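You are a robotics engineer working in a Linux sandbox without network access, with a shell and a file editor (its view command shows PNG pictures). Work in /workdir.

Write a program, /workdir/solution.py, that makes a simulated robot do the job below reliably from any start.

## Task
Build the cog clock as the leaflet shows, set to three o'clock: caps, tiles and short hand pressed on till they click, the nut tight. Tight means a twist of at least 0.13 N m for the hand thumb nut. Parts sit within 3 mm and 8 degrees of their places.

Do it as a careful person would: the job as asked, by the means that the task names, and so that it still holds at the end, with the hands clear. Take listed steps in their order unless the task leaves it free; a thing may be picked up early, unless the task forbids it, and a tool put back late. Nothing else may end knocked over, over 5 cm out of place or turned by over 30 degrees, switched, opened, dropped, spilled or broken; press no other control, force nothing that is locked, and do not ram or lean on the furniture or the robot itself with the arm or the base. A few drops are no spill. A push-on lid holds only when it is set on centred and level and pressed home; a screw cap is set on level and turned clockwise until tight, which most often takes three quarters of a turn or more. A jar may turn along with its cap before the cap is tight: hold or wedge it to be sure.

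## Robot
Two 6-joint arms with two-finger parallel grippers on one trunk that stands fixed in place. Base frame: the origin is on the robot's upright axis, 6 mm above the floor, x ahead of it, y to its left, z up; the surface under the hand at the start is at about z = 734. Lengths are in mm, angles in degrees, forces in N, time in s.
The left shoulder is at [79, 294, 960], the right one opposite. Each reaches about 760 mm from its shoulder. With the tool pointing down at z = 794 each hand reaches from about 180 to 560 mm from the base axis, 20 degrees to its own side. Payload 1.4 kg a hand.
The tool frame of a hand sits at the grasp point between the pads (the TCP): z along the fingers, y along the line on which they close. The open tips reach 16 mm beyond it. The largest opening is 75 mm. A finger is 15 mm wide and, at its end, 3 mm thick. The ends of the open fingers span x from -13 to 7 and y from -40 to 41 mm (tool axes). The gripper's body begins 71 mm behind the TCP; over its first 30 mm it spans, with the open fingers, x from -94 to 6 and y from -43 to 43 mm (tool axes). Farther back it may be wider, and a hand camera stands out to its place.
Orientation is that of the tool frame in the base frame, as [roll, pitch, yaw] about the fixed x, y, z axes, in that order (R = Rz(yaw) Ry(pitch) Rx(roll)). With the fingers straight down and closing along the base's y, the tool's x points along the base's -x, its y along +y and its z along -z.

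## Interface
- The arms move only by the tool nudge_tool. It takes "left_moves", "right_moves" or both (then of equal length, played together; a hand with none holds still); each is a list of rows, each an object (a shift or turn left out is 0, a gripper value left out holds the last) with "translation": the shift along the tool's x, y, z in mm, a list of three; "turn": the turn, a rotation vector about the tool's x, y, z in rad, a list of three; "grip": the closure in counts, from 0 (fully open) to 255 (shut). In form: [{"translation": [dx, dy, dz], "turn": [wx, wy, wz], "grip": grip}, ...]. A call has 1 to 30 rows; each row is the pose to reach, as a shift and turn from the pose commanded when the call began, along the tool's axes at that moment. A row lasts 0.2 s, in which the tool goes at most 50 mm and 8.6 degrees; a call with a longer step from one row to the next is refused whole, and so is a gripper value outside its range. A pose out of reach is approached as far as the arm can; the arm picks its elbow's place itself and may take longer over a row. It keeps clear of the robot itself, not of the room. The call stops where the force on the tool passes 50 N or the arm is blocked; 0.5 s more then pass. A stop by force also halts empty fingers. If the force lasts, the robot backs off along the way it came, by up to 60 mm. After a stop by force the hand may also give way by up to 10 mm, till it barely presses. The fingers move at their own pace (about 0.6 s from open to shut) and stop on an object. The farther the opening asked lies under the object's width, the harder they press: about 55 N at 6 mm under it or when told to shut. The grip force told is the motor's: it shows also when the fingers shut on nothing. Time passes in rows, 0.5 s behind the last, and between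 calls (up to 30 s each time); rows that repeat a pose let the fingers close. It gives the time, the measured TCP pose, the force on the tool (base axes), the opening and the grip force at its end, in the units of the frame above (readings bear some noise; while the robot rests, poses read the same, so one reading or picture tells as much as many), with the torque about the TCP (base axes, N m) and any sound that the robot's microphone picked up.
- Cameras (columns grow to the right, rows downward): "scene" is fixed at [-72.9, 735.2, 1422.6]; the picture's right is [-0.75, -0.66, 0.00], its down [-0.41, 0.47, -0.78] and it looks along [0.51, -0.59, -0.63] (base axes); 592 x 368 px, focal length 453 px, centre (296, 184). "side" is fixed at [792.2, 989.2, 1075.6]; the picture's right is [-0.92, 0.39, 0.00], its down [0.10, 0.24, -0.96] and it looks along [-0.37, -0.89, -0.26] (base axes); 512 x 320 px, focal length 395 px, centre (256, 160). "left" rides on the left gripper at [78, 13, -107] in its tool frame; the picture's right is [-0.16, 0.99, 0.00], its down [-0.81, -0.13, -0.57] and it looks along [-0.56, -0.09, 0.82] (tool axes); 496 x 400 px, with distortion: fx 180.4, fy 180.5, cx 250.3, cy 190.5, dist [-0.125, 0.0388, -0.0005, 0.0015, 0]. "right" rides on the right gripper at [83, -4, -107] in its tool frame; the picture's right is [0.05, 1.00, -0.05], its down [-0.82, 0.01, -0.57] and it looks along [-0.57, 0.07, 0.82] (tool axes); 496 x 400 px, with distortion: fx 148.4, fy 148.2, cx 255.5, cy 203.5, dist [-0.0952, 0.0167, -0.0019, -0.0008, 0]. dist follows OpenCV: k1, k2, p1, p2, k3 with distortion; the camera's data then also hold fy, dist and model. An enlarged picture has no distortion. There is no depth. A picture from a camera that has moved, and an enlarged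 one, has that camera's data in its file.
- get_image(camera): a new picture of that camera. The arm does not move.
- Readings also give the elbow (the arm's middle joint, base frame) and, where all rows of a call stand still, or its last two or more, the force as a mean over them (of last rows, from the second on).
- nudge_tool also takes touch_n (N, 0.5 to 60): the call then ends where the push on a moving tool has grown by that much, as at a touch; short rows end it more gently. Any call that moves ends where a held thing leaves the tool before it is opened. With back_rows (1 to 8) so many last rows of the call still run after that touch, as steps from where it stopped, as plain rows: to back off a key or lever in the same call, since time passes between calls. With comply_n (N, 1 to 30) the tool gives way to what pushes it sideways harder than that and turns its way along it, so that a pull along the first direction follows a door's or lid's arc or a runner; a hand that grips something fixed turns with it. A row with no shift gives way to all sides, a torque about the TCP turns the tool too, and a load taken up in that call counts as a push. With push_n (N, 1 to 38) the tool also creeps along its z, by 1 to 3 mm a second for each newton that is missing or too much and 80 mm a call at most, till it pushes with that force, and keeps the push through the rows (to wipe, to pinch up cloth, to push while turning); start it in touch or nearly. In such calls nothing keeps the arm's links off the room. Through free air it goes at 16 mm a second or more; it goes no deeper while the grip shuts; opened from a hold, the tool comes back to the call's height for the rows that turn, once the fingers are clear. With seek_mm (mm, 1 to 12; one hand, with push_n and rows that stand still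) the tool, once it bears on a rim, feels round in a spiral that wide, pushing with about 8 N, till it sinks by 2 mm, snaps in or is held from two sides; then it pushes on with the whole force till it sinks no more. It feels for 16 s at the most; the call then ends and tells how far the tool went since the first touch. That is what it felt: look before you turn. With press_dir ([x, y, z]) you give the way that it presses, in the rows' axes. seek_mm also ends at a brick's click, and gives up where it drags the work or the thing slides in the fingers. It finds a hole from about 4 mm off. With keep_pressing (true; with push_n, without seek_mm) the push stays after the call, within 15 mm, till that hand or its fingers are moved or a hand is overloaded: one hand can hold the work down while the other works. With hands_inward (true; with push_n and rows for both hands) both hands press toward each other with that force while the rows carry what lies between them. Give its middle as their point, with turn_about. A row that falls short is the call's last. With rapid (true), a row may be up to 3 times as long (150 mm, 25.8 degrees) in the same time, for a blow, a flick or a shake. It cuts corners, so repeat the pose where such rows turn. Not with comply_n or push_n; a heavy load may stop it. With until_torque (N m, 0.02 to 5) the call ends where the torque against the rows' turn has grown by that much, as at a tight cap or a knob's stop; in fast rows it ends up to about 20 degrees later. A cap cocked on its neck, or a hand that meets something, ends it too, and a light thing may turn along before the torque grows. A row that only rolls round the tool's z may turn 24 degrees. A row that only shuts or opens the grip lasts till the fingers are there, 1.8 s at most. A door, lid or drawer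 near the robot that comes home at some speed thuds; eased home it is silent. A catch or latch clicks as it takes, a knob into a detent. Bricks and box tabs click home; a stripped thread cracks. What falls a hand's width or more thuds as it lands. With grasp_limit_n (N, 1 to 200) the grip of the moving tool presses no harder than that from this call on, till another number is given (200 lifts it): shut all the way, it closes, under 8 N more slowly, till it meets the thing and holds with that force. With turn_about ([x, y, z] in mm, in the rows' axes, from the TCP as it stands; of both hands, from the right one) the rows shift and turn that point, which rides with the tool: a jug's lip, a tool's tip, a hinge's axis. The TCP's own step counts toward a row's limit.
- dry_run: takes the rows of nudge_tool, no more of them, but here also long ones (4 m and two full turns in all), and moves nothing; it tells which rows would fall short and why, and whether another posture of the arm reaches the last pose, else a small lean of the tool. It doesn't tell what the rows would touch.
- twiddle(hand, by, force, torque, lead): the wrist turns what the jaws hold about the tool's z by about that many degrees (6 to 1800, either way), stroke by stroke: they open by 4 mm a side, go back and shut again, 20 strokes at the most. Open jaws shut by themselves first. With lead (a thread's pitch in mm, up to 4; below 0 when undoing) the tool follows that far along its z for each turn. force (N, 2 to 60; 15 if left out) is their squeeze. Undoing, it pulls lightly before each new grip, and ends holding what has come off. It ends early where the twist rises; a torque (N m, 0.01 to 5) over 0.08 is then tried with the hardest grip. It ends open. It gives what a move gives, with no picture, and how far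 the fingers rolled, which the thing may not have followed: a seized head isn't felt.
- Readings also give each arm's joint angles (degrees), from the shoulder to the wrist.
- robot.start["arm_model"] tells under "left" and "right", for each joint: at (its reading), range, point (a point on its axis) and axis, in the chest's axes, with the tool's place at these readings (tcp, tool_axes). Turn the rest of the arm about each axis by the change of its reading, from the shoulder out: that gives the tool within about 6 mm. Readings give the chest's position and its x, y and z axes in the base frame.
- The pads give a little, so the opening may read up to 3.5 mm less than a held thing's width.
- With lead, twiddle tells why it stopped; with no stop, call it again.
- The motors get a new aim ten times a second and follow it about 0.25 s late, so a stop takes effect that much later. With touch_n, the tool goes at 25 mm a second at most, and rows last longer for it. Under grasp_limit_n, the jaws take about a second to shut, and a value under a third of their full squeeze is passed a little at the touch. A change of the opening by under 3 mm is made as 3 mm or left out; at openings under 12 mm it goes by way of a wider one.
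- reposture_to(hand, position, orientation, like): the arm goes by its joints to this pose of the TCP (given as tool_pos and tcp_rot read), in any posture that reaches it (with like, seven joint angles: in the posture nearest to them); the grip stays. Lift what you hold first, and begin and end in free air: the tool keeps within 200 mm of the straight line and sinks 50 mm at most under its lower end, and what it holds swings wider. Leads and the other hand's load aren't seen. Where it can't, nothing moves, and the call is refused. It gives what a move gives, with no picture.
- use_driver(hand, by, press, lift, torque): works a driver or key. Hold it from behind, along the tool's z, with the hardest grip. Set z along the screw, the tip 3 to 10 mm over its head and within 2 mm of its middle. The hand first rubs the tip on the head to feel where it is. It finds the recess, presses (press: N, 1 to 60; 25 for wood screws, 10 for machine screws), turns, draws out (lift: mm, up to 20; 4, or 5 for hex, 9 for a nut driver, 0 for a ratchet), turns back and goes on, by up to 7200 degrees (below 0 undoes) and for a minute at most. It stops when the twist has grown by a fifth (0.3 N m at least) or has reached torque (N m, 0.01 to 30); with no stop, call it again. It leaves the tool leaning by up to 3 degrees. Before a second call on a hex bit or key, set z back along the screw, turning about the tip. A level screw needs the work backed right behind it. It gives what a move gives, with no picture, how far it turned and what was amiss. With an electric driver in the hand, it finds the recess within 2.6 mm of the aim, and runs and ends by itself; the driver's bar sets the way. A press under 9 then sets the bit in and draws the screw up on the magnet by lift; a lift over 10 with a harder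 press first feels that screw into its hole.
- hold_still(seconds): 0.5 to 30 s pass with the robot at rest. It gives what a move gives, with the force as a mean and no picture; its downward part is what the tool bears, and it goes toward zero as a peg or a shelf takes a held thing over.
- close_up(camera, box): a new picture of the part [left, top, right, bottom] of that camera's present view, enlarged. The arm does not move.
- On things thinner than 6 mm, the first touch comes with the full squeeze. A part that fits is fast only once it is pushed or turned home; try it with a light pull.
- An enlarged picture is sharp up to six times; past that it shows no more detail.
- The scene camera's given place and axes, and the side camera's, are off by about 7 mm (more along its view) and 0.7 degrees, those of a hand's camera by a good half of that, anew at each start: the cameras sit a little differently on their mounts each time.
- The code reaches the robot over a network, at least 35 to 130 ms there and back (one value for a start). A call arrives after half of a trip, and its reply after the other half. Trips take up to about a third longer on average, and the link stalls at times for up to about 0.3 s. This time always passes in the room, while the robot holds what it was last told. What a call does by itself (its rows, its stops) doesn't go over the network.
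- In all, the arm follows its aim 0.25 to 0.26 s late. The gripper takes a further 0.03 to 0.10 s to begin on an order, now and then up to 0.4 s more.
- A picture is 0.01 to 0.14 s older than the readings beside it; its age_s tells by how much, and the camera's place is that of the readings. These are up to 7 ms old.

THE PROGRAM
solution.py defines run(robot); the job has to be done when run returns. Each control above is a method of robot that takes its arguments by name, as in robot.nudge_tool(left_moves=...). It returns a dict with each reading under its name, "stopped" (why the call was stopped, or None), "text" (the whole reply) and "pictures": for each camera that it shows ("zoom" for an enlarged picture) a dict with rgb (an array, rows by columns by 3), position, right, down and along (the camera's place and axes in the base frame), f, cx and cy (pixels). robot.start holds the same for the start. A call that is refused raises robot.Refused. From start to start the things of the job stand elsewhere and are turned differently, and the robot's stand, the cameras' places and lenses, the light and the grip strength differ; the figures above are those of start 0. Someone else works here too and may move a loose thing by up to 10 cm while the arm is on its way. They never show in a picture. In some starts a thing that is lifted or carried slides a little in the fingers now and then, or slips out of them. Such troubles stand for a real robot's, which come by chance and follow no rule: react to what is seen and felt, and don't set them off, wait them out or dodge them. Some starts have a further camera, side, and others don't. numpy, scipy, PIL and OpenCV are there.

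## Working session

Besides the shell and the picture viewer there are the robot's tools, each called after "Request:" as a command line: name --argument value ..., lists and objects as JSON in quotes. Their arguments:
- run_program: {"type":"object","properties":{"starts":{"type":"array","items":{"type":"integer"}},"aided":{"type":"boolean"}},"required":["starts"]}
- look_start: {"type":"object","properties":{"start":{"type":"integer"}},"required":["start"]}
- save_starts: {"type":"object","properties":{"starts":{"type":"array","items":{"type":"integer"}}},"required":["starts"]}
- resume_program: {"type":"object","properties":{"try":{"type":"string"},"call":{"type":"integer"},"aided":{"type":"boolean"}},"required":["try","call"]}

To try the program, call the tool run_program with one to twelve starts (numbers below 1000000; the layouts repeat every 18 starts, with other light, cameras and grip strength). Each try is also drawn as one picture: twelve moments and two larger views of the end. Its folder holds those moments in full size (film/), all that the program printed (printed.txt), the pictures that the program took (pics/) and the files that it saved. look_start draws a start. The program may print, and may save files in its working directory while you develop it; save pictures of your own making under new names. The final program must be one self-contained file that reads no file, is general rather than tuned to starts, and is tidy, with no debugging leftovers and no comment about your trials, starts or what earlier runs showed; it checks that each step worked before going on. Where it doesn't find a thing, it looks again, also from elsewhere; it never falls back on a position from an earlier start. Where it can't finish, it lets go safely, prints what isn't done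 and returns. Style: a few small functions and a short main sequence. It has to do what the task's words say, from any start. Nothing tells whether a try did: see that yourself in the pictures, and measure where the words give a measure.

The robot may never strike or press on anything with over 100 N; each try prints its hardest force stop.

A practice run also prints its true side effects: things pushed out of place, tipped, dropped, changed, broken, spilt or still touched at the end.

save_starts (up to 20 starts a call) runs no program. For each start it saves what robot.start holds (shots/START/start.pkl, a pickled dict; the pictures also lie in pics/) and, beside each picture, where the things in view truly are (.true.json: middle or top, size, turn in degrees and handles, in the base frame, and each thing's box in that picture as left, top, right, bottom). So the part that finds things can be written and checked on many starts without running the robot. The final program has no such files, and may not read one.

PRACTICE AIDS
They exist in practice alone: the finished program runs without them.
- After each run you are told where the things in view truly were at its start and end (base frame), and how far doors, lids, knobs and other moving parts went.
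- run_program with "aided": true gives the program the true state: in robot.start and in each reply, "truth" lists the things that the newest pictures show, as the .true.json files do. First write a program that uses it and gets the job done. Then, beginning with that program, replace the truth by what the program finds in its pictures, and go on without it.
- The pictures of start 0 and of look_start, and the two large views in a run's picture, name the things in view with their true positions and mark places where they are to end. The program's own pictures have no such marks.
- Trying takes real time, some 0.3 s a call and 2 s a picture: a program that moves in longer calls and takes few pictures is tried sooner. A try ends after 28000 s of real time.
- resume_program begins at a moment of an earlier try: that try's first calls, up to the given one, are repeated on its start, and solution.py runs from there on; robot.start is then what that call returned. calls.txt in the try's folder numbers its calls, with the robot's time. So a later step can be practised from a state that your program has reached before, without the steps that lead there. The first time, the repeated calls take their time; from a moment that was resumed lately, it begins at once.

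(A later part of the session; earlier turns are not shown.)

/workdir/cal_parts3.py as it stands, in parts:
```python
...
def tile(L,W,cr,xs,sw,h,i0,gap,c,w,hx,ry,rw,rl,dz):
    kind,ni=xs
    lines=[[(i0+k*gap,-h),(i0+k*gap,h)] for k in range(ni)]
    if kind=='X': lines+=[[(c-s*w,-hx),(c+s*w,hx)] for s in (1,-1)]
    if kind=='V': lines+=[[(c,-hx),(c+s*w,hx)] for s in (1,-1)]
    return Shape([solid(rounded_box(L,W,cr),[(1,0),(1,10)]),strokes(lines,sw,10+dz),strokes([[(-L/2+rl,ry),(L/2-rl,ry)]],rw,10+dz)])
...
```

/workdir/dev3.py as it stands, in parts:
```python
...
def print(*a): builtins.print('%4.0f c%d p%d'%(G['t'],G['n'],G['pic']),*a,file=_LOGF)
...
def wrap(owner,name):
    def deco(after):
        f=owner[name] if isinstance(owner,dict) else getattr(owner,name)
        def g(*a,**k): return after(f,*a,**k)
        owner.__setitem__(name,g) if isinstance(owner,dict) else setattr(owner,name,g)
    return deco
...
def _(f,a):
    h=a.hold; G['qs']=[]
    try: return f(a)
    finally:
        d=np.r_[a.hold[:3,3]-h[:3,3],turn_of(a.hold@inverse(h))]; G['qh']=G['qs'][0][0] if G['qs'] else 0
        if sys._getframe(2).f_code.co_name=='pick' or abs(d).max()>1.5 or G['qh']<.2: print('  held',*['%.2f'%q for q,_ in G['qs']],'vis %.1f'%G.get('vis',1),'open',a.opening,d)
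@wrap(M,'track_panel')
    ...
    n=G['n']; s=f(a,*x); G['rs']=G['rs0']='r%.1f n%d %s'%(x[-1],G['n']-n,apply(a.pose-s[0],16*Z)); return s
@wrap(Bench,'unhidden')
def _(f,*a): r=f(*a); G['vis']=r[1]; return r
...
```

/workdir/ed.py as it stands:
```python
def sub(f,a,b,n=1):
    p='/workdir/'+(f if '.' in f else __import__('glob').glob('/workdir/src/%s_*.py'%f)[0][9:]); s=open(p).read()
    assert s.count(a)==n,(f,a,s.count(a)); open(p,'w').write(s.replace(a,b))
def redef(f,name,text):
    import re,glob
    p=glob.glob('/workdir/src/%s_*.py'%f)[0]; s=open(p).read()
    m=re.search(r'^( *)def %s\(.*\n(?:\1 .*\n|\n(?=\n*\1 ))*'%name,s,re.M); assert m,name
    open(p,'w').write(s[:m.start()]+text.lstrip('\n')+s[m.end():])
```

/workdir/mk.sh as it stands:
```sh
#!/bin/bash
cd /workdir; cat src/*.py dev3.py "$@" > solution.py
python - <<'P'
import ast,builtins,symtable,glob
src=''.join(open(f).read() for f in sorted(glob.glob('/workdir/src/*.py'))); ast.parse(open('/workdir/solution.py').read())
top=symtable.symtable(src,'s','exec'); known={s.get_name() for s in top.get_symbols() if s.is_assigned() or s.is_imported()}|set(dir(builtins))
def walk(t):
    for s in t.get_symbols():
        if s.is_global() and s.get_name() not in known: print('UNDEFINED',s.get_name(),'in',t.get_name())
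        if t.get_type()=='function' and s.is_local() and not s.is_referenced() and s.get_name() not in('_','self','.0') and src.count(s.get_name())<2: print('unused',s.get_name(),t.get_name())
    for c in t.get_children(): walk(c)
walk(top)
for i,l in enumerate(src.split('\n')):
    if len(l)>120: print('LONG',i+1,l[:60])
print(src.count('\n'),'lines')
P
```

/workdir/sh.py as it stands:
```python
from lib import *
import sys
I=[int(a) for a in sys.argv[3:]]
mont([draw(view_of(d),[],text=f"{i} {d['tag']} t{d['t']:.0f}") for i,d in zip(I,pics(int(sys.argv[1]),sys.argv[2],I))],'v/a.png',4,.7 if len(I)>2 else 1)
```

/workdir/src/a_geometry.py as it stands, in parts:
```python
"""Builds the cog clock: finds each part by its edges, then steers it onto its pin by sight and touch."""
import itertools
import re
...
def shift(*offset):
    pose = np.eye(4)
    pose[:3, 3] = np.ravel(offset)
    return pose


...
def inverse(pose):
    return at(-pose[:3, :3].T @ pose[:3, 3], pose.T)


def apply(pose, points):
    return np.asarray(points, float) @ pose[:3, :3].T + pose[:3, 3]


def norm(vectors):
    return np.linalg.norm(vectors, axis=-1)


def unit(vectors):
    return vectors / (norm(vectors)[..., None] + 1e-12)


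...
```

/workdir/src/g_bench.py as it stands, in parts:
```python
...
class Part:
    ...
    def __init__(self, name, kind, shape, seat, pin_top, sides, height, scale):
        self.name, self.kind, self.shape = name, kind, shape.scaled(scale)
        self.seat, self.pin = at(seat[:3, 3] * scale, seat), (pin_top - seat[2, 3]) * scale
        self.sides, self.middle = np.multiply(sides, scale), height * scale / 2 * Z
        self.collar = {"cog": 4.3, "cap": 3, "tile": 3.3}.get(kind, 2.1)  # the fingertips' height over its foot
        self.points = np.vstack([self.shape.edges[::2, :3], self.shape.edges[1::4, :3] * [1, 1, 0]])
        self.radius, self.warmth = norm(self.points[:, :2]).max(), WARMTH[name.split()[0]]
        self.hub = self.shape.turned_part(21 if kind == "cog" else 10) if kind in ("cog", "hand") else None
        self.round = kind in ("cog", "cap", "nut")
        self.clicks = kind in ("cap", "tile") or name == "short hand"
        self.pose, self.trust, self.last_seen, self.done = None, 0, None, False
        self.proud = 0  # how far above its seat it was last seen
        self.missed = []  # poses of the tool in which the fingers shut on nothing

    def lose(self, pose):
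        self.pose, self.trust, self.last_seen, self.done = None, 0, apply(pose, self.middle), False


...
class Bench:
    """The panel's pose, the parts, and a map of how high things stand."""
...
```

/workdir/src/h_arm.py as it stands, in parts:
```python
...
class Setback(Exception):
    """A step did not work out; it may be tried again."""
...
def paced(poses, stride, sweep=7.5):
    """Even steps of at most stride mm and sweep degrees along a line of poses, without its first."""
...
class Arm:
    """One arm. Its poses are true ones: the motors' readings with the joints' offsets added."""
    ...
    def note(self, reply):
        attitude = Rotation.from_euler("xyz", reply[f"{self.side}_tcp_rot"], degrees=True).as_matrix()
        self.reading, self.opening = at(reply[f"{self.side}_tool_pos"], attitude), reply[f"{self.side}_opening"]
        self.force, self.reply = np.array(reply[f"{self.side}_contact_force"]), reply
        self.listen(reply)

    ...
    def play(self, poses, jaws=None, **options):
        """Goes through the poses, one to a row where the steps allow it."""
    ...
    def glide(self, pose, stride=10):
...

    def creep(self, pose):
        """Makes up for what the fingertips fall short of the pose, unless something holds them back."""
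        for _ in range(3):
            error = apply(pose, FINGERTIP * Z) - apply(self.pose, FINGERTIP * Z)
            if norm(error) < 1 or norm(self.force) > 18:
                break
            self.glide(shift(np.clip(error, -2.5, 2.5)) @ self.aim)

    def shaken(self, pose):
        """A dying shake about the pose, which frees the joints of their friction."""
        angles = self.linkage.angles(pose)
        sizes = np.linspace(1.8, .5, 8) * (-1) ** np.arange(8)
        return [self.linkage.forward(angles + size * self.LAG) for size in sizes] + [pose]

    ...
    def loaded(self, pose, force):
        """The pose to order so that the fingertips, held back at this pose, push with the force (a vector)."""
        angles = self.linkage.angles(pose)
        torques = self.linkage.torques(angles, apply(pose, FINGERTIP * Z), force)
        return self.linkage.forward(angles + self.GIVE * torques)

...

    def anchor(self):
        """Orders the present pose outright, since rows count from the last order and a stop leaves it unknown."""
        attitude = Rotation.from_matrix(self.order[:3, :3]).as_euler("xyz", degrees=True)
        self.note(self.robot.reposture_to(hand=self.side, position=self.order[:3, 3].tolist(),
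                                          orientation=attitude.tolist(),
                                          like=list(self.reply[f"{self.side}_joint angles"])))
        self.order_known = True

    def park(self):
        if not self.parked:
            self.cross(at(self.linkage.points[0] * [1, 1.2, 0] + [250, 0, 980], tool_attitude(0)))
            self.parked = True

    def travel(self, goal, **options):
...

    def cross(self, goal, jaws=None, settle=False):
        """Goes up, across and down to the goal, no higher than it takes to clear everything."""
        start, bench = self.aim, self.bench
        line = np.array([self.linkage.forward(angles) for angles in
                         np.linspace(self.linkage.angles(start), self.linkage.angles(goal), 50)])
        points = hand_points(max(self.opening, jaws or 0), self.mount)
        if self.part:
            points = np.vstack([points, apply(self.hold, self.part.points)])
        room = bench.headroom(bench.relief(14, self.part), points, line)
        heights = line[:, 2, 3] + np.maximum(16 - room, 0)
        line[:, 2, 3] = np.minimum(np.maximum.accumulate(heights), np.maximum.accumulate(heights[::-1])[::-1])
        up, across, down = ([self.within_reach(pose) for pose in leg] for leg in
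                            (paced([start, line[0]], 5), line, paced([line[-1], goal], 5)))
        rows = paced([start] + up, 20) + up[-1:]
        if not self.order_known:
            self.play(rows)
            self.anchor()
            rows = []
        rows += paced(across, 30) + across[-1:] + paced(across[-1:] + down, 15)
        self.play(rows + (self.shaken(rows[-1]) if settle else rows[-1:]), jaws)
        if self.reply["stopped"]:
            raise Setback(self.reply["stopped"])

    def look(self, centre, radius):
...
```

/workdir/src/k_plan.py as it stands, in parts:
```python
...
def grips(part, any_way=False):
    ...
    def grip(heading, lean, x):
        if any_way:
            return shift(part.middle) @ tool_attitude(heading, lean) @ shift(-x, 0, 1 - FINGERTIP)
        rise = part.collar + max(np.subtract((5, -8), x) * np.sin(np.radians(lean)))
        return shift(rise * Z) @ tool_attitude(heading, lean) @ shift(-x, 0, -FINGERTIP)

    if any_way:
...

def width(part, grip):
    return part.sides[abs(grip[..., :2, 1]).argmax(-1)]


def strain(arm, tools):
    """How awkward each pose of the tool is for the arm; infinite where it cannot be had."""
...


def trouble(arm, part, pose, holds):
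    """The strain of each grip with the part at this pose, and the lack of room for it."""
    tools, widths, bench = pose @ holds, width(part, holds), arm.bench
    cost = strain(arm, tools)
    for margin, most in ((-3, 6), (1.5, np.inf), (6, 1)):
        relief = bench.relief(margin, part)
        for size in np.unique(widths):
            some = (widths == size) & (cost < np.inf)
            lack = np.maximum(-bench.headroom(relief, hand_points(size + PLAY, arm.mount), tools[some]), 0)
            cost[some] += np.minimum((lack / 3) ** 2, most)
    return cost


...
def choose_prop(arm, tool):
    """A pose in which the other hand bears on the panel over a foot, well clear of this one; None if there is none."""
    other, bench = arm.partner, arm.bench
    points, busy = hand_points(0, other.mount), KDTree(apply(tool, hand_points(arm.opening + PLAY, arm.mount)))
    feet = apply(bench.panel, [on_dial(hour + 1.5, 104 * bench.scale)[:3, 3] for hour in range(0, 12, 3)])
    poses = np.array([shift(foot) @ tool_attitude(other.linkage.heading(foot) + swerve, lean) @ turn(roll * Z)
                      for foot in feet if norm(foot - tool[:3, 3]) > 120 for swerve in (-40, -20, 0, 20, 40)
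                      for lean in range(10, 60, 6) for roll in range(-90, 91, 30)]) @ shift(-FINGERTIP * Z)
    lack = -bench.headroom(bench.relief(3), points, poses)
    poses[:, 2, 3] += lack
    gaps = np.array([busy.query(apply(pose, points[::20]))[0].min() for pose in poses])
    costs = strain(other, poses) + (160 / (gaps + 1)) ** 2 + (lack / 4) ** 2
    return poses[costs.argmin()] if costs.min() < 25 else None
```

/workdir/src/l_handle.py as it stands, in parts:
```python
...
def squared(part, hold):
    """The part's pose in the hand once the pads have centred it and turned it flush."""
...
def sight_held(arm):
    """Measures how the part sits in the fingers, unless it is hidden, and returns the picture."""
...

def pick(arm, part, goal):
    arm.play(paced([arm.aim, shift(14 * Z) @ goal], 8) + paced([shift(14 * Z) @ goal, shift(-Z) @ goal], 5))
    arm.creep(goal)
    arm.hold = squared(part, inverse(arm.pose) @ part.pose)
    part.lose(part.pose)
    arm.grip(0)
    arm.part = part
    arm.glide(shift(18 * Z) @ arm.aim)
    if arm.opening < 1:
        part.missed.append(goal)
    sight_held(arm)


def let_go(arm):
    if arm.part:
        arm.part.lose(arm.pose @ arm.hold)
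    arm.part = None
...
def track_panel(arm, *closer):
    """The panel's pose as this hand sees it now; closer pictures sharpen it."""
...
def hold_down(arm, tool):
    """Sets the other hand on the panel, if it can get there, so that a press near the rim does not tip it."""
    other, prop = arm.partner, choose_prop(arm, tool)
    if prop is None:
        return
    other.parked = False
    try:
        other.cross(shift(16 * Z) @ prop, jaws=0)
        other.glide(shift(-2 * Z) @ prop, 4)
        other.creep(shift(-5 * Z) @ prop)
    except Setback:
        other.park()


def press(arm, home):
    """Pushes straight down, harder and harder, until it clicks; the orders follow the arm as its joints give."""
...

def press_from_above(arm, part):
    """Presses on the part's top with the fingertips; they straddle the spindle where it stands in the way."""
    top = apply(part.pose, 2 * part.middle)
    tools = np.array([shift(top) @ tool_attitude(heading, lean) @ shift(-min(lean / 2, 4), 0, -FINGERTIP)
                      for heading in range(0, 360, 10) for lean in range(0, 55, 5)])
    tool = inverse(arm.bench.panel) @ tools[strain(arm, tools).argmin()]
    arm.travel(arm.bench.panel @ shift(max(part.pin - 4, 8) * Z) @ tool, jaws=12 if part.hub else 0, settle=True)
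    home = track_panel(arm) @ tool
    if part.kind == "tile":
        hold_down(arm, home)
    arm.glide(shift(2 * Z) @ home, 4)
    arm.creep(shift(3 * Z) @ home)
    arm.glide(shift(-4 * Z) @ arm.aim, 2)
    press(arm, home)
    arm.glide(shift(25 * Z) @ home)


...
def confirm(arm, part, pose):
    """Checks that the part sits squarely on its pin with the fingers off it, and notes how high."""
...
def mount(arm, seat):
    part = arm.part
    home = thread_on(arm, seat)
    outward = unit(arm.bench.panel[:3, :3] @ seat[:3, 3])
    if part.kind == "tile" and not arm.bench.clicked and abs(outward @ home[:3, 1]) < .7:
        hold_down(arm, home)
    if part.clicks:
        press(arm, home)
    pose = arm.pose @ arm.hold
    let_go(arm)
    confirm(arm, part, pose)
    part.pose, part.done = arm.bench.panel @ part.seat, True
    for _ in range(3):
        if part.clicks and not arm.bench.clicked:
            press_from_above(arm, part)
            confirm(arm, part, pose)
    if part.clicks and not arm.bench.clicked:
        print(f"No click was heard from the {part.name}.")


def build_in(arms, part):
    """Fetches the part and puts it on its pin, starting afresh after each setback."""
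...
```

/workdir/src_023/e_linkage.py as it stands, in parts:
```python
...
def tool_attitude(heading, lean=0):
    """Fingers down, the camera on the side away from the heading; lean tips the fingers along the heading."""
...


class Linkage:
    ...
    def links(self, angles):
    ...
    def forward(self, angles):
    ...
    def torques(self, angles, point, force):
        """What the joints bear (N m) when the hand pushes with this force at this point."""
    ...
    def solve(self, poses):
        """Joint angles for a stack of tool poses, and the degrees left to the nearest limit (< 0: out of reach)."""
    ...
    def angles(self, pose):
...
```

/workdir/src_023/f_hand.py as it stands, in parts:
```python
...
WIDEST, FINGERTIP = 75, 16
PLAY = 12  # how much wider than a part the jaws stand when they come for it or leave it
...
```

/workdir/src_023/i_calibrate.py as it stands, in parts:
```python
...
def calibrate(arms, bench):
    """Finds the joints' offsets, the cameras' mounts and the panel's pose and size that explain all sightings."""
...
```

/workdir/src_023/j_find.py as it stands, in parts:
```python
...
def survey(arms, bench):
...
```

```bash
cd /workdir && for s in 1 6 9 10; do echo "== $s"; awk '/PART tile/{p=$0} /prop/{pr=$0; n=0} /would meet/{if(n++==0){print p; print pr; print}} /press/{if(n>0)print; n=0} /creep/{if(n>0)print}' runs/029_start$s/log.txt | sed 's/out of reach, approached as far as the arm can//; s/the arm would meet the other arm/MEET/' | cut -c1-130; done; echo; grep -h -A3 "  prop" runs/029_start{2,3,7,8,11,14,15}/log.txt | grep -o "prop.*" | tr '\n' ';'; python sh.py 29 9 222 223
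```

```text
== 1
 606 c423 p191 PART tile III
 624 c436 p197   prop [-68. -68.   2.] lean 40 dist 169
 628 c437 p197    ! nudge_tool right hand : row 16 (row 16: MEET; short by 17.0 mm and 2.0 degrees)
 632 c441 p197   creep [  93.6 -278.1  100. ] 3 [  93.6 -278.1  100. ] F [-6.1 -4.3 -1.7]
 640 c451 p197   press [9, 9, 9, 9, 8, 10, 9, 10, 11] NO CLICK
 606 c423 p191 PART tile III
 624 c436 p197   prop [-68. -68.   2.] lean 40 dist 169
 642 c453 p197    ! nudge_tool left hand : row 1 (row 1: MEET; short by 4.0 mm and 0.0 degrees)
 606 c423 p191 PART tile III
 655 c462 p200   prop [-68. -68.   3.] lean 52 dist 178
 660 c463 p200    ! nudge_tool right hand : row 15 (row 15: MEET; short by 22.0 mm and 3.0 degrees)
 663 c467 p200   creep [ 107.7 -323.9  111.7] 3 [ 107.7 -323.9  111.7] F [-7.4 -4.9 -0.9]
 664 c468 p200   creep [-0.5  0.8 -0.1] 0 [-0.5  0.8 -0.1] F [ 2.9 -2.7  1.6]
 669 c472 p200   press [12, 19] clicked
 606 c423 p191 PART tile III
 655 c462 p200   prop [-68. -68.   3.] lean 52 dist 178
 670 c473 p200    ! nudge_tool left hand : row 2 (row 2: MEET; short by 8.0 mm and 0.0 degrees)
 691 c485 p203   creep [-0.6 -1.6  0.2] 1 [-0.1 -0.3 -0.3] F [-4.4 -1.8  3.1]
 714 c497 p205   creep [-2.  -1.2  2.1] 1 [ 0.   0.2 -0.4] F [-0.3 -0.4  1.9]
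== 6
 682 c509 p277 PART tile III
 698 c522 p283   prop [-72. -72.   3.] lean 46 dist 181
 702 c523 p283    ! nudge_tool right hand : row 14 (row 14: MEET; short by 19.0 mm and 2.0 degrees)
 705 c527 p283   creep [  87.5 -314.4  105.1] 3 [  87.5 -313.3  105.2] F [0.9 0.2 1.7]
 713 c537 p283   press [3, 1, 3, 2, 3, 2, 2, 2, 2] NO CLICK
 682 c509 p277 PART tile III
 698 c522 p283   prop [-72. -72.   3.] lean 46 dist 181
 715 c539 p283    ! nudge_tool left hand : row 1 (row 1: MEET; short by 8.0 mm and 0.0 degrees)
== 9
 547 c401 p201 PART tile III
 575 c420 p209   prop [-70. -70.   2.] lean 34 dist 177
 579 c421 p209    ! nudge_tool right hand : row 10 (row 10: MEET; short by 15.0 mm and 2.0 degrees)
 583 c425 p209   creep [  81.6 -333.3  122.8] 3 [  77.7 -331.1  118. ] F [-0.1 -0.9  0.8]
 586 c428 p209   press [14, 22] clicked
== 10
 457 c318 p169 PART tile IX
 486 c335 p177   prop [ 69. -69.   2.] lean 34 dist 175
 489 c336 p177    ! nudge_tool left hand : row 8 (row 8: MEET; short by 21.0 mm and 4.0 degrees)
 493 c340 p177   creep [ 50.9 308.9 120.2] 3 [ 43.7 302.1 110.7] F [ 4.7 -1.4  0.5]
 502 c350 p177   press [11, 11, 10, 12, 12, 13, 12, 12, 13] NO CLICK
 457 c318 p169 PART tile IX
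 515 c361 p180   prop [69. 69.  0.] lean 16 dist 170
 518 c362 p180    ! nudge_tool left hand : row 10 (row 10: MEET; short by 30.0 mm and 7.0 degrees)
 522 c366 p180   creep [-43.7 340.4 138.1] 3 [-43.7 340.4 138.1] F [-2.8  0.6  0.2]
 523 c368 p180   creep [-2.3 -2.6 -2.7] 1 [-0.2  0.2  0.4] F [-4.5 -4.  -0.1]
 530 c374 p180   press [14, 15, 16, 29] clicked

prop [-71.  71.   3.] lean 40 dist 185;prop [-71. -71.   1.] lean 22 dist 189;prop [-71. -71.   1.] lean 28 dist 178;prop [ 68. -68.   2.] lean 34 dist 182;prop [ 68. -68.   1.] lean 28 dist 175;prop [ 70. -70.   1.] lean 28 dist 180;prop [72. 72.  4.] lean 46 dist 184;prop [-72. -72.   0.] lean 16 dist 191;prop [ 71. -71.   1.] lean 28 dist 180;prop [72. 72.  3.] lean 46 dist 182;prop [-69.  69.   2.] lean 34 dist 176;prop [ 69. -69.   1.] lean 28 dist 175;
```

View /workdir/v/a.png

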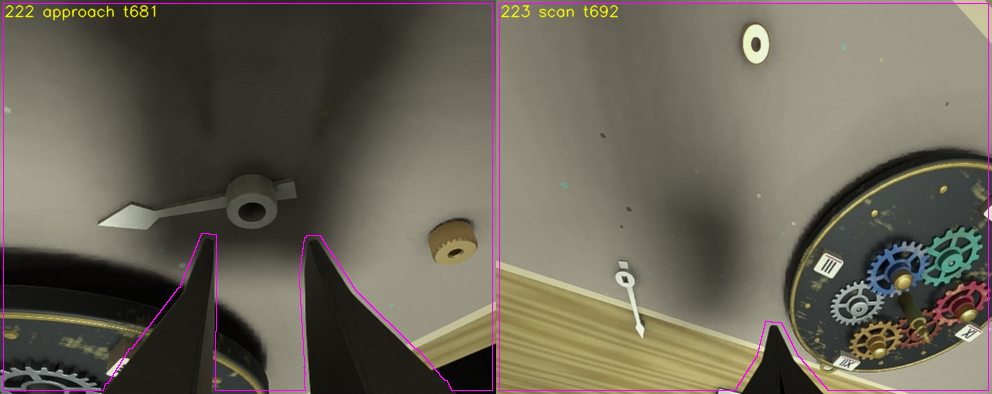

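```bash
cd /workdir && awk '/PART red/{f=1} /PART gold/{f=0} f' runs/029_start7/log.txt | sed 's/out of reach, approached as far as the arm can//; s/the arm would meet//' | cut -c1-140 | head -24
cat > t23.py <<'E'
def main(robot):
    b=Bench(); arms=[Arm(robot,s,b) for s in ('left','right')]; arms[0].partner,arms[1].partner=arms[::-1]; a=arms[0]
    P=shift(530,120,900)@tool_attitude(40,30)@shift(0,0,-16); a.travel(P); L=a.linkage
    for k in range(3):
        way=[shift(530,120,900)@tool_attitude(h,30)@shift(0,0,-16) for h in range(40,-60,-8)]
        a.play(way+way[::-1])
        for i in range(8):
            e=apply(P,16*Z)-apply(a.pose,16*Z)
            print(k,i,'err',-e,'order',np.round(100*(L.angles(a.aim)-L.angles(P))).astype(int),'lag',np.round(100*(L.angles(a.pose)-L.angles(a.aim))).astype(int))
            if i==4: a.note(robot.hold_still(seconds=1.5)); continue
            a.glide(shift(np.clip(e,-2.5,2.5))@a.aim)
E
./mk.sh t23.py
```

```text
 262 c198 p119 PART red cog
 262 c198 p119  plan left lean 0/1 j4 150 direct cost 0.3
 268 c200 p120   no [211. 358. 763.] ( short hand 0.13 tile VI 0.10 )
 268 c200 p120  search red cog [211.4 357.9 762.6]
 272 c203 p122   id red cog [209. 360.] z-0.5 tilt 2 ( red cog 0.50 red cog 0.49 )
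 272 c203 p122  plan left lean 0/2 j4 151 direct cost 0.3
 276 c204 p122    ! nudge_tool left hand : row 7 (row 7:  the robot's body; short by 9.0 mm and 2.0 degrees)
 276 c205 p123   id red cog [210. 362.] z-1.7 tilt 1 ( nut 0.48 red cog 0.47 )
 282 c209 p123   creep [ 3.1  4.7 -0.2] 3 [ 0.3 -0.6 -0.4] F [ 0.9  0.8 -3.5]
 284 c212 p124   held 0.03 0.12 vis 1.0 open 15.2 [0. 0. 0. 0. 0. 0.]
 284 c212 p124 Trying again: the red cog does not sit right in the fingers.
 286 c213 p124    ! nudge_tool left hand : row 1 (row 1:  the robot's body; short by 5.0 mm and 0.0 degrees)
 288 c215 p124    ! nudge_tool left hand : row 1 (row 1:  the robot's body; short by 34.0 mm and 1.0 degrees)
 304 c220 p124  set down red cog [387.1 353.8 762.4]
 304 c220 p124  plan left lean 10/10 j4 118 direct cost 0.1
 309 c224 p125   id red cog [380. 356.] z-2.1 tilt 1 ( red cog 0.52 red cog 0.52 )
 314 c228 p125   creep [-1.3 -0.8  0.5] 3 [1.6 0.1 0.3] F [-0.9 -0.4  0.8]
 316 c231 p126   held 0.43 vis 1.0 open 16.0 [ 0.6  0.2  0.4 -0.2  0.1  0.2]
 316 c231 p126   seatcost 0.1 j4 108
 320 c234 p128   seat 0.38 0.44 [-2.3 -1.1 27.2 -0.  -0.3  0.4] F [0.  0.6 2.2]
 324 c237 p130   seat 0.40 0.44 [-0.3  0.5 11.3  0.2  0.1  0.1] F [-1.8  1.2  2. ]
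 327 c240 p132   seat 0.34 0.43 [-0.6 -0.1  5.3  0.1 -0.  -0. ] F [-0.3 -0.1  1.5]
 331 c243 p134   seat 0.36 0.43 [-0.1  0.9  0.4  0.1  0.1  0.1] F [-3.4  1.5  1.8]
 334 c247 p136   confirm 0.45 [-0.   0.6 -0. ] tilt 0 
1622 lines
```

Request:
resume_program --try "029_start11" --call 0

```text
refused: call: 1 to 1039 in that try
```

```bash
cd /workdir && cut -c12-150 runs/030_start11/log.txt
```

```text
cut: runs/030_start11/log.txt: No such file or directory
```

Request:
run_program --starts '[11]' --aided true

```text
start 11: the program crashed; ended at 50 s after 33 calls; force stops 0; side effects: none; picture: runs/030_start11/film.png
truly, at the start (base frame, mm): copper cog wheel middle [564.0, 444.0, 753.0], turned 103.0 degrees; silver cog wheel middle [492.0, 387.0, 753.0], turned -83.0 degrees; teal cog wheel middle [350.0, 289.0, 753.0], turned -80.0 degrees; gold cog wheel middle [394.0, 490.0, 749.0], turned -44.0 degrees; red cog wheel middle [336.0, 208.0, 748.0], turned -40.0 degrees; blue cog wheel middle [606.0, 334.0, 753.0], turned 82.0 degrees; long clock hand middle [630.0, 0.0, 751.0], turned -127.0 degrees; arbor cap middle [487.0, -78.0, 753.0], turned 45.0 degrees; arbor cap middle [382.0, -118.0, 742.0], turned -136.0 degrees; arbor cap middle [385.0, 90.0, 753.0], turned -126.0 degrees; number twelve tile middle [464.0, -97.0, 752.0], turned 142.0 degrees; number three tile middle [538.0, -59.0, 752.0], turned 65.0 degrees; number six tile middle [474.0, -260.0, 741.0], turned 174.0 degrees; number nine tile middle [401.0, -264.0, 741.0], turned 99.0 degrees; short clock hand middle [584.0, -237.0, 741.0], turned 177.0 degrees; clock panel middle [537.0, 134.0, 793.0], turned -83.0 degrees
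truly, at the end (base frame, mm): copper cog wheel middle [564.0, 444.0, 753.0], turned 103.0 degrees; silver cog wheel middle [492.0, 387.0, 753.0], turned -83.0 degrees; teal cog wheel middle [350.0, 289.0, 753.0], turned -80.0 degrees; gold cog wheel middle [394.0, 490.0, 749.0], turned -44.0 degrees; red cog wheel middle [336.0, 208.0, 748.0], turned -40.0 degrees; blue cog wheel middle [606.0, 334.0, 753.0], turned 82.0 degrees; long clock hand middle [630.0, 0.0, 751.0], turned -127.0 degrees; arbor cap middle [487.0, -78.0, 753.0], turned 45.0 degrees; arbor cap middle [382.0, -118.0, 742.0], turned -136.0 degrees; arbor cap middle [385.0, 90.0, 753.0], turned -126.0 degrees; number twelve tile middle [464.0, -97.0, 752.0], turned 142.0 degrees; number three tile middle [538.0, -59.0, 752.0], turned 65.0 degrees; number six tile middle [474.0, -260.0, 741.0], turned 174.0 degrees; number nine tile middle [401.0, -264.0, 741.0], turned 99.0 degrees; short clock hand middle [584.0, -237.0, 741.0], turned 177.0 degrees; clock panel middle [537.0, 134.0, 793.0], turned -83.0 degrees
Traceback (most recent call last):
  File "solution.py", line 1740, in run
    print('END real %.0f s, in calls %.0f, cpu %.0f'%(time.time()-t,G['rt'],time.process_time()),'rss',__import__('resource').getrusage(0).ru_maxrss//1000,'panel moved',pv(inverse(b.mat_pose)@b.panel)[[0,1,5]])
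                                                                                                                                                                            ~~~~~~~^^^^^^^^^^^^
  File "solution.py", line 39, in inverse
    return at(-pose[:3, :3].T @ pose[:3, 3], pose.T)
               ~~~~^^^^^^^^
TypeError: 'NoneType' object is not subscriptable
```

```bash
cd /workdir && cut -c12-150 runs/030_start11/log.txt; python sh.py 29 7 120 123 124
```

```text
 0 0 err [ 3.2 -3.5  2.4] order [0 0 0 0 0 0] lag [   4   -9  -28  -90  -59 -141]
 0 1 err [-6.   2.  -5.7] order [ -13 -112  250 -144   -3  -15] lag [  9  24  17  40 -41 -43]
 0 2 err [ 1.6 -1.8  1.7] order [-5 -8 10 -5 -1 -5] lag [  4 -31  28 -80 -38 -44]
1 0 3 err [-3.   0.7 -3.6] order [ -16  -84  181 -105   -4  -18] lag [ 11  36 -26  26 -40 -35]
1 0 4 err [ 2.2 -0.7  2.8] order [-22  -1 -22  12  -5 -24] lag [  6 -34  28 -70 -35 -30]
1 0 5 err [ 1.9 -0.6  3.1] order [-22  -1 -22  12  -5 -24] lag [  8 -31  14 -49 -30 -23]
1 0 6 err [-3.6  2.2 -4. ] order [-19 -65 148 -92  -4 -21] lag [  2  19   9  38 -37 -29]
1 0 7 err [ 2.5 -1.6  3. ] order [  -8   45 -104   55   -2   -9] lag [  0 -61  71 -95 -39 -47]
1 1 0 err [ 5.7 -4.2  2.5] order [0 0 0 0 0 0] lag [ -12   -6  -30 -162  -95 -230]
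1 1 1 err [-6.6  3.4 -5.7] order [ -13 -112  252 -147   -3  -15] lag [-13  34 -14  85 -74 -78]
1 1 2 err [ 0.8 -1.1  1. ] order [ 0  0 -2  2  0  0] lag [-14 -44  55 -83 -67 -79]
1 1 3 err [-0.3 -0.7  0.1] order [ -7 -42  95 -56  -2  -8] lag [ -4   4 -36  -5 -62 -64]
1 1 4 err [-0.2 -0.4  0.2] order [-16 -48 107 -67  -4 -18] lag [  1   7 -46   5 -60 -58]
1 1 5 err [-0.2 -0.4  0.2] order [-16 -48 107 -67  -4 -18] lag [  1   7 -46   5 -60 -58]
1 1 6 err [-0.1 -0.2  0.2] order [-22 -51 117 -77  -5 -24] lag [  4  10 -55  12 -60 -55]
1 1 7 err [-0.6  0.3 -0.5] order [-25 -54 126 -84  -6 -27] lag [  2   8 -43  16 -65 -49]
1 2 0 err [ 4.5 -5.3  0.9] order [0 0 0 0 0 0] lag [   9  -30   49 -213  -81 -209]
1 2 1 err [-5.9  2.1 -4.9] order [ -13 -112  215 -110   -3  -15] lag [  8  29  24  27 -41 -61]
1 2 2 err [ 1.1 -2.2  2.4] order [ -4  -4 -30  33  -1  -4] lag [ 11 -29  40 -86 -34 -59]
1 2 3 err [-2.8  2.1 -2.3] order [-22 -74 146 -83  -5 -24] lag [  3  35 -37  55 -32 -34]
1 2 4 err [ 3.5 -2.   2.6] order [-13  35 -98  57  -3 -14] lag [  4  -6  -3 -68 -35 -49]
1 2 5 err [ 2.8 -1.5  2.1] order [-13  35 -98  57  -3 -14] lag [  1  -5   0 -54 -38 -52]
1 2 6 err [-3.3  2.  -3.6] order [-16 -64 124 -67  -3 -17] lag [  0  50 -32  58 -32 -44]
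1 2 7 err [ 2.7 -2.3  4.2] order [  -7   44 -124   77   -2   -8] lag [  6 -31  13 -59 -35 -47]
```

View /workdir/v/a.png

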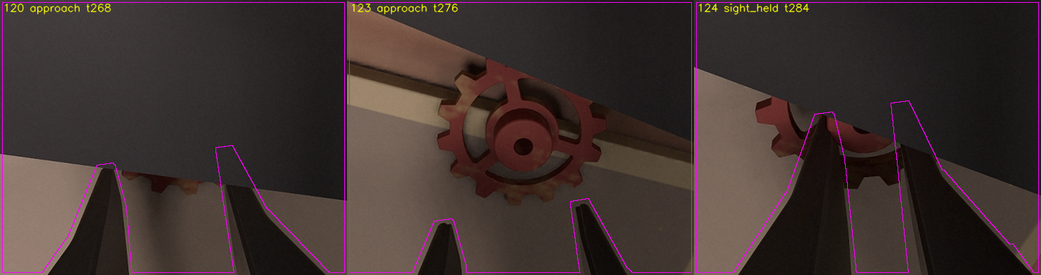

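```bash
cd /workdir && cat > e30.py <<'E'
from ed import *
sub('g','= 875','= 895')
redef('h','creep','''
    def creep(self, pose):
        """Makes up for what the fingertips fall short of the pose by the least turn of the joints, unless held back."""
        for _ in range(4):
            angles, aims = self.linkage.solve(np.array([self.pose, self.aim]))[0]
            error = apply(pose - self.pose, FINGERTIP * Z)
            if norm(error) < 1.1 or norm(self.force) > 18:
                break
            levers = np.radians(self.linkage.levers(angles, apply(self.pose, FINGERTIP * Z)))
            change = np.clip(error, -3, 3) @ np.linalg.pinv(levers)
            slack = np.maximum(.4 * self.LAG - (aims - angles) * np.sign(change), 0)
            self.play([self.linkage.forward(aims + change + np.clip(4 * change, -slack, slack))])
''')
redef('e','torques','''
    def levers(self, angles, point):
        """How far a point of the hand moves along each axis (columns) for a radian of each joint (rows)."""
        return np.array([np.cross(link[:3, :3] @ axis, point - apply(link, origin))
                         for link, origin, axis in zip(self.links(angles), self.points, self.axes)])
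''')
sub('h','self.linkage.torques(angles, apply(pose, FINGERTIP * Z), force)','self.linkage.levers(angles, apply(pose, FINGERTIP * Z)) @ force / 1000')
redef('h','anchor','''
    def anchor(self):
        """Orders the present pose outright, since rows count from the last order and a stop leaves it unknown."""
        attitude = Rotation.from_matrix(self.order[:3, :3]).as_euler("xyz", degrees=True)
        with contextlib.suppress(self.robot.Refused):
            self.note(self.robot.reposture_to(hand=self.side, position=self.order[:3, 3].tolist(),
                                              orientation=attitude.tolist(),
                                              like=list(self.reply[f"{self.side}_joint angles"])))
            self.order_known = True
''')
sub('a','import itertools','import contextlib\nimport itertools')
sub('h','''        if self.reply["stopped"]:
            raise Setback(self.reply["stopped"])
''','''        if self.reply["stopped"] or "other arm" in self.reply["text"]:
            raise Setback(self.reply["stopped"] or "the arms are in each other's way")
''')
sub('l','''    try:
        other.cross(shift(16 * Z) @ prop, jaws=0)
        other.glide(shift(-2 * Z) @ prop, 4)
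        other.creep(shift(-5 * Z) @ prop)
    except Setback:
        other.park()
''','''    with contextlib.suppress(Setback):
        other.cross(shift(16 * Z) @ prop, jaws=0)
        other.glide(shift(-2 * Z) @ prop, 4)
        other.glide(other.loaded(shift(-2 * Z) @ prop, -12 * Z), 3)
    if not other.order_known:
        other.park()
''')
sub('k','''                      for foot in feet if norm(foot - tool[:3, 3]) > 120 for swerve in (-40, -20, 0, 20, 40)
                      for lean in range(10, 60, 6) for roll in range(-90, 91, 30)]) @ shift(-FINGERTIP * Z)
''','''                      @ shift(-FINGERTIP * Z)
                      for swerve in range(-40, 41, 20) for lean in range(10, 60, 6) for roll in range(-90, 91, 30)])
''')
sub('k','''for hour in range(0, 12, 3)])
''','''for hour in range(0, 12, 3)])
    on_its_side = sorted(feet, key=lambda foot: -foot[1] * other.linkage.points[0, 1])[:2]
    foot = max(on_its_side, key=lambda foot: norm(foot - tool[:3, 3]))
''')
sub('k','if costs.min() < 25 else None','if costs.min() < 25 and norm(foot - tool[:3, 3]) > 120 else None')
sub('g','''        self.clicks = kind''','''        self.poor_closing = {"hand": X, "tile": unit(np.cross(Z, seat[:3, 3]))}.get(kind, 0 * X)
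        self.clicks = kind''')
sub('k','''def width(part, grip):''','''def closes_poorly(part, grip):
    """Whether the jaws close along a hand's blade, or along the panel's rim, where they let it tip under a tile."""
    return abs(grip[..., :3, 1] @ part.poor_closing) > .6


def width(part, grip):''')
sub('k','''        return shift(rise * Z) @ tool_attitude(heading, lean) @ shift(-x, 0, -FINGERTIP)
''','''        rise += 1.5 * (part.kind == "hand" and closes_poorly(part, tool_attitude(heading)))
        return shift(rise * Z) @ tool_attitude(heading, lean) @ shift(-x, 0, -FINGERTIP)
''')
sub('k','''    cost = strain(arm, tools)
''','''    cost = strain(arm, tools) + 1.3 * closes_poorly(part, holds)
''')
sub('l','''    outward = unit(arm.bench.panel[:3, :3] @ seat[:3, 3])
    if part.kind == "tile" and not arm.bench.clicked and abs(outward @ home[:3, 1]) < .7:
''','''    if part.kind == "tile" and closes_poorly(part, inverse(arm.hold)) and not arm.bench.clicked:
''')
redef('l','press_from_above','''
def press_from_above(arms, part):
    """Presses on the part's top with the fingertips; they straddle the spindle where it stands in the way."""
    top, panel = apply(part.pose, 2 * part.middle), arms[0].bench.panel
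    tools = np.array([shift(top) @ tool_attitude(heading, lean) @ shift(-min(lean / 2, 4), 0, -FINGERTIP)
                      for heading in range(0, 360, 10) for lean in range(0, 55, 5)])
    arm = min(arms, key=lambda arm: strain(arm, tools).min() - (top - panel[:3, 3]) @ unit(arm.linkage.points[0]) / 8)
    tool = inverse(panel) @ tools[strain(arm, tools).argmin()]
    arm.travel(panel @ shift(max(part.pin - 4, 8) * Z) @ tool, jaws=12 if part.hub else 0, settle=True)
    home = track_panel(arm) @ tool
    if part.kind == "tile":
        hold_down(arm, home)
    arm.glide(shift(2 * Z) @ home, 4)
    arm.creep(shift(3 * Z) @ home)
    arm.glide(shift(-4 * Z) @ arm.aim, 2)
    press(arm, home)
    arm.glide(shift(25 * Z) @ home)
    confirm(arm, part, part.pose)
''')
sub('l','''            press_from_above(arm, part)
            confirm(arm, part, pose)
''','''            press_from_above([arm, arm.partner], part)
''')
redef('l','pick','''
def pick(arm, part, goal):
    """Shuts the fingers gently on the part, and hard only once they have found its width."""
    arm.play(paced([arm.aim, shift(14 * Z) @ goal], 8) + paced([shift(14 * Z) @ goal, shift(-Z) @ goal], 5))
    arm.creep(goal)
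    arm.hold = squared(part, inverse(arm.pose) @ part.pose)
    part.lose(part.pose)
    arm.grip(0, grasp_limit_n=12)
    if not -4 < arm.opening - width(part, inverse(arm.hold)) < 2.5:
        part.missed.append(goal)
        let_go(arm, width(part, inverse(arm.hold)))
        raise Setback(f"the fingers have missed the {part.name}")
    arm.part = part
    arm.play([arm.aim] * 2 + paced([arm.aim, shift(18 * Z) @ arm.aim], 10), grasp_limit_n=200)
    sight_held(arm)
''')
redef('l','let_go','''
def let_go(arm, size=None):
    if arm.part:
        arm.part.lose(arm.pose @ arm.hold)
    arm.part = None
    arm.grip(min((size or arm.opening) + PLAY, WIDEST), grasp_limit_n=200)
    arm.glide(shift(22 * Z) @ arm.aim, 8)
''')
sub('dev3.py',"""@wrap(Bench,'unhidden')""","""@wrap(Arm,'grip')
def _(f,a,j,**k):
    f(a,j,**k)
    if j==0 and k: G['soft']='%s/%s'%(a.opening,a.reply[a.side+'_gripper_force'])
@wrap(Bench,'unhidden')""")
sub('dev3.py',"'open',a.opening,d)","'open',G.get('soft'),'%s/%s'%(a.opening,a.reply[a.side+'_gripper_force']),d)")
E
python e30.py; grep -n "torques(" src/*.py; cat > t23.py <<'E'
def main(robot):
    b=Bench(); arms=[Arm(robot,s,b) for s in ('left','right')]; arms[0].partner,arms[1].partner=arms[::-1]; a=arms[0]
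    calibrate(arms,b); survey(arms,b)
    for p in [b.parts[i] for i in (0,6-3,9,13)]: build_in(arms,p)
    for x,lean in ((530,30),(400,15)):
        P=shift(x,120,900)@tool_attitude(40,lean)@shift(0,0,-16); a.travel(P)
        for k in range(5):
            way=[shift(x,120,900)@tool_attitude(h,lean)@shift(0,0,-16) for h in range(40,-10,-8)]
            a.play(way+way[::-1]); a.creep(P)
E
./mk.sh t23.py
```

```text
1640 lines
```

Request:
run_program --starts '[11,9]' --aided true

```text
start 11: the program ran to its end; ended at 386 s after 265 calls; force stops 0; side effects: none; picture: runs/031_start11/film.png
truly, at the start (base frame, mm): copper cog wheel middle [564.0, 444.0, 753.0], turned 103.0 degrees; silver cog wheel middle [492.0, 387.0, 753.0], turned -83.0 degrees; teal cog wheel middle [350.0, 289.0, 753.0], turned -80.0 degrees; gold cog wheel middle [394.0, 490.0, 749.0], turned -44.0 degrees; red cog wheel middle [336.0, 208.0, 748.0], turned -40.0 degrees; blue cog wheel middle [606.0, 334.0, 753.0], turned 82.0 degrees; long clock hand middle [630.0, 0.0, 751.0], turned -127.0 degrees; arbor cap middle [487.0, -78.0, 753.0], turned 45.0 degrees; arbor cap middle [382.0, -118.0, 742.0], turned -136.0 degrees; arbor cap middle [385.0, 90.0, 753.0], turned -126.0 degrees; number twelve tile middle [464.0, -97.0, 752.0], turned 142.0 degrees; number three tile middle [538.0, -59.0, 752.0], turned 65.0 degrees; number six tile middle [474.0, -260.0, 741.0], turned 174.0 degrees; number nine tile middle [401.0, -264.0, 741.0], turned 99.0 degrees; short clock hand middle [584.0, -237.0, 741.0], turned 177.0 degrees; clock panel middle [537.0, 134.0, 793.0], turned -83.0 degrees
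truly, at the end (base frame, mm): copper cog wheel middle [564.0, 444.0, 753.0], turned 103.0 degrees; silver cog wheel middle [492.0, 387.0, 753.0], turned -83.0 degrees; teal cog wheel middle [479.0, 127.0, 781.0], turned -29.0 degrees; gold cog wheel middle [394.0, 490.0, 749.0], turned -44.0 degrees; red cog wheel middle [335.0, 208.0, 748.0], turned -40.0 degrees; blue cog wheel middle [508.0, 88.0, 794.0], turned 47.0 degrees; long clock hand middle [630.0, 0.0, 751.0], turned -127.0 degrees; arbor cap middle [487.0, -78.0, 753.0], turned 45.0 degrees; arbor cap middle [382.0, -118.0, 742.0], turned -136.0 degrees; arbor cap middle [385.0, 90.0, 753.0], turned -126.0 degrees; number twelve tile middle [464.0, -97.0, 752.0], turned 142.0 degrees; number three tile middle [538.0, -59.0, 752.0], turned 65.0 degrees; number six tile middle [474.0, -260.0, 741.0], turned 174.0 degrees; number nine tile middle [516.0, 227.0, 780.0], turned -84.0 degrees; short clock hand middle [530.0, 112.0, 818.0], turned -83.0 degrees; clock panel middle [537.0, 134.0, 793.0], turned -83.0 degrees

start 9: the program ran to its end; ended at 445 s after 309 calls; force stops 0; side effects: none; picture: runs/031_start9/film.png
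truly, at the start (base frame, mm): copper cog wheel middle [246.0, 302.0, 754.0], turned 107.0 degrees; silver cog wheel middle [468.0, 410.0, 756.0], turned -18.0 degrees; teal cog wheel middle [581.0, 270.0, 752.0], turned -52.0 degrees; gold cog wheel middle [314.0, 369.0, 756.0], turned 89.0 degrees; red cog wheel middle [400.0, 249.0, 756.0], turned 109.0 degrees; blue cog wheel middle [450.0, 324.0, 756.0], turned -69.0 degrees; long clock hand middle [595.0, -153.0, 754.0], turned 24.0 degrees; arbor cap middle [303.0, 43.0, 756.0], turned -107.0 degrees; arbor cap middle [365.0, -56.0, 756.0], turned 81.0 degrees; number twelve tile middle [400.0, -269.0, 755.0], turned -36.0 degrees; number three tile middle [292.0, -8.0, 755.0], turned -105.0 degrees; number six tile middle [427.0, -308.0, 751.0], turned 83.0 degrees; number nine tile middle [339.0, -269.0, 755.0], turned 104.0 degrees; short clock hand middle [458.0, -87.0, 755.0], turned 51.0 degrees; hand thumb nut middle [368.0, -135.0, 755.0], turned 143.0 degrees; clock panel middle [445.0, 74.0, 795.0], turned -85.0 degrees
truly, at the end (base frame, mm): copper cog wheel middle [246.0, 302.0, 753.0], turned 107.0 degrees; silver cog wheel middle [468.0, 410.0, 756.0], turned -18.0 degrees; teal cog wheel middle [387.0, 69.0, 784.0], turned -79.0 degrees; gold cog wheel middle [314.0, 370.0, 756.0], turned 89.0 degrees; red cog wheel middle [400.0, 249.0, 756.0], turned 109.0 degrees; blue cog wheel middle [416.0, 30.0, 796.0], turned -103.0 degrees; long clock hand middle [595.0, -153.0, 754.0], turned 24.0 degrees; arbor cap middle [303.0, 43.0, 756.0], turned -107.0 degrees; arbor cap middle [365.0, -56.0, 756.0], turned 81.0 degrees; number twelve tile middle [400.0, -269.0, 755.0], turned -36.0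 degrees; number three tile middle [292.0, -8.0, 755.0], turned -105.0 degrees; number six tile middle [427.0, -309.0, 751.0], turned 84.0 degrees; number nine tile middle [427.0, 167.0, 782.0], turned -85.0 degrees; short clock hand middle [437.0, 52.0, 820.0], turned -85.0 degrees; hand thumb nut middle [368.0, -135.0, 755.0], turned 143.0 degrees; clock panel middle [445.0, 74.0, 795.0], turned -85.0 degrees
```

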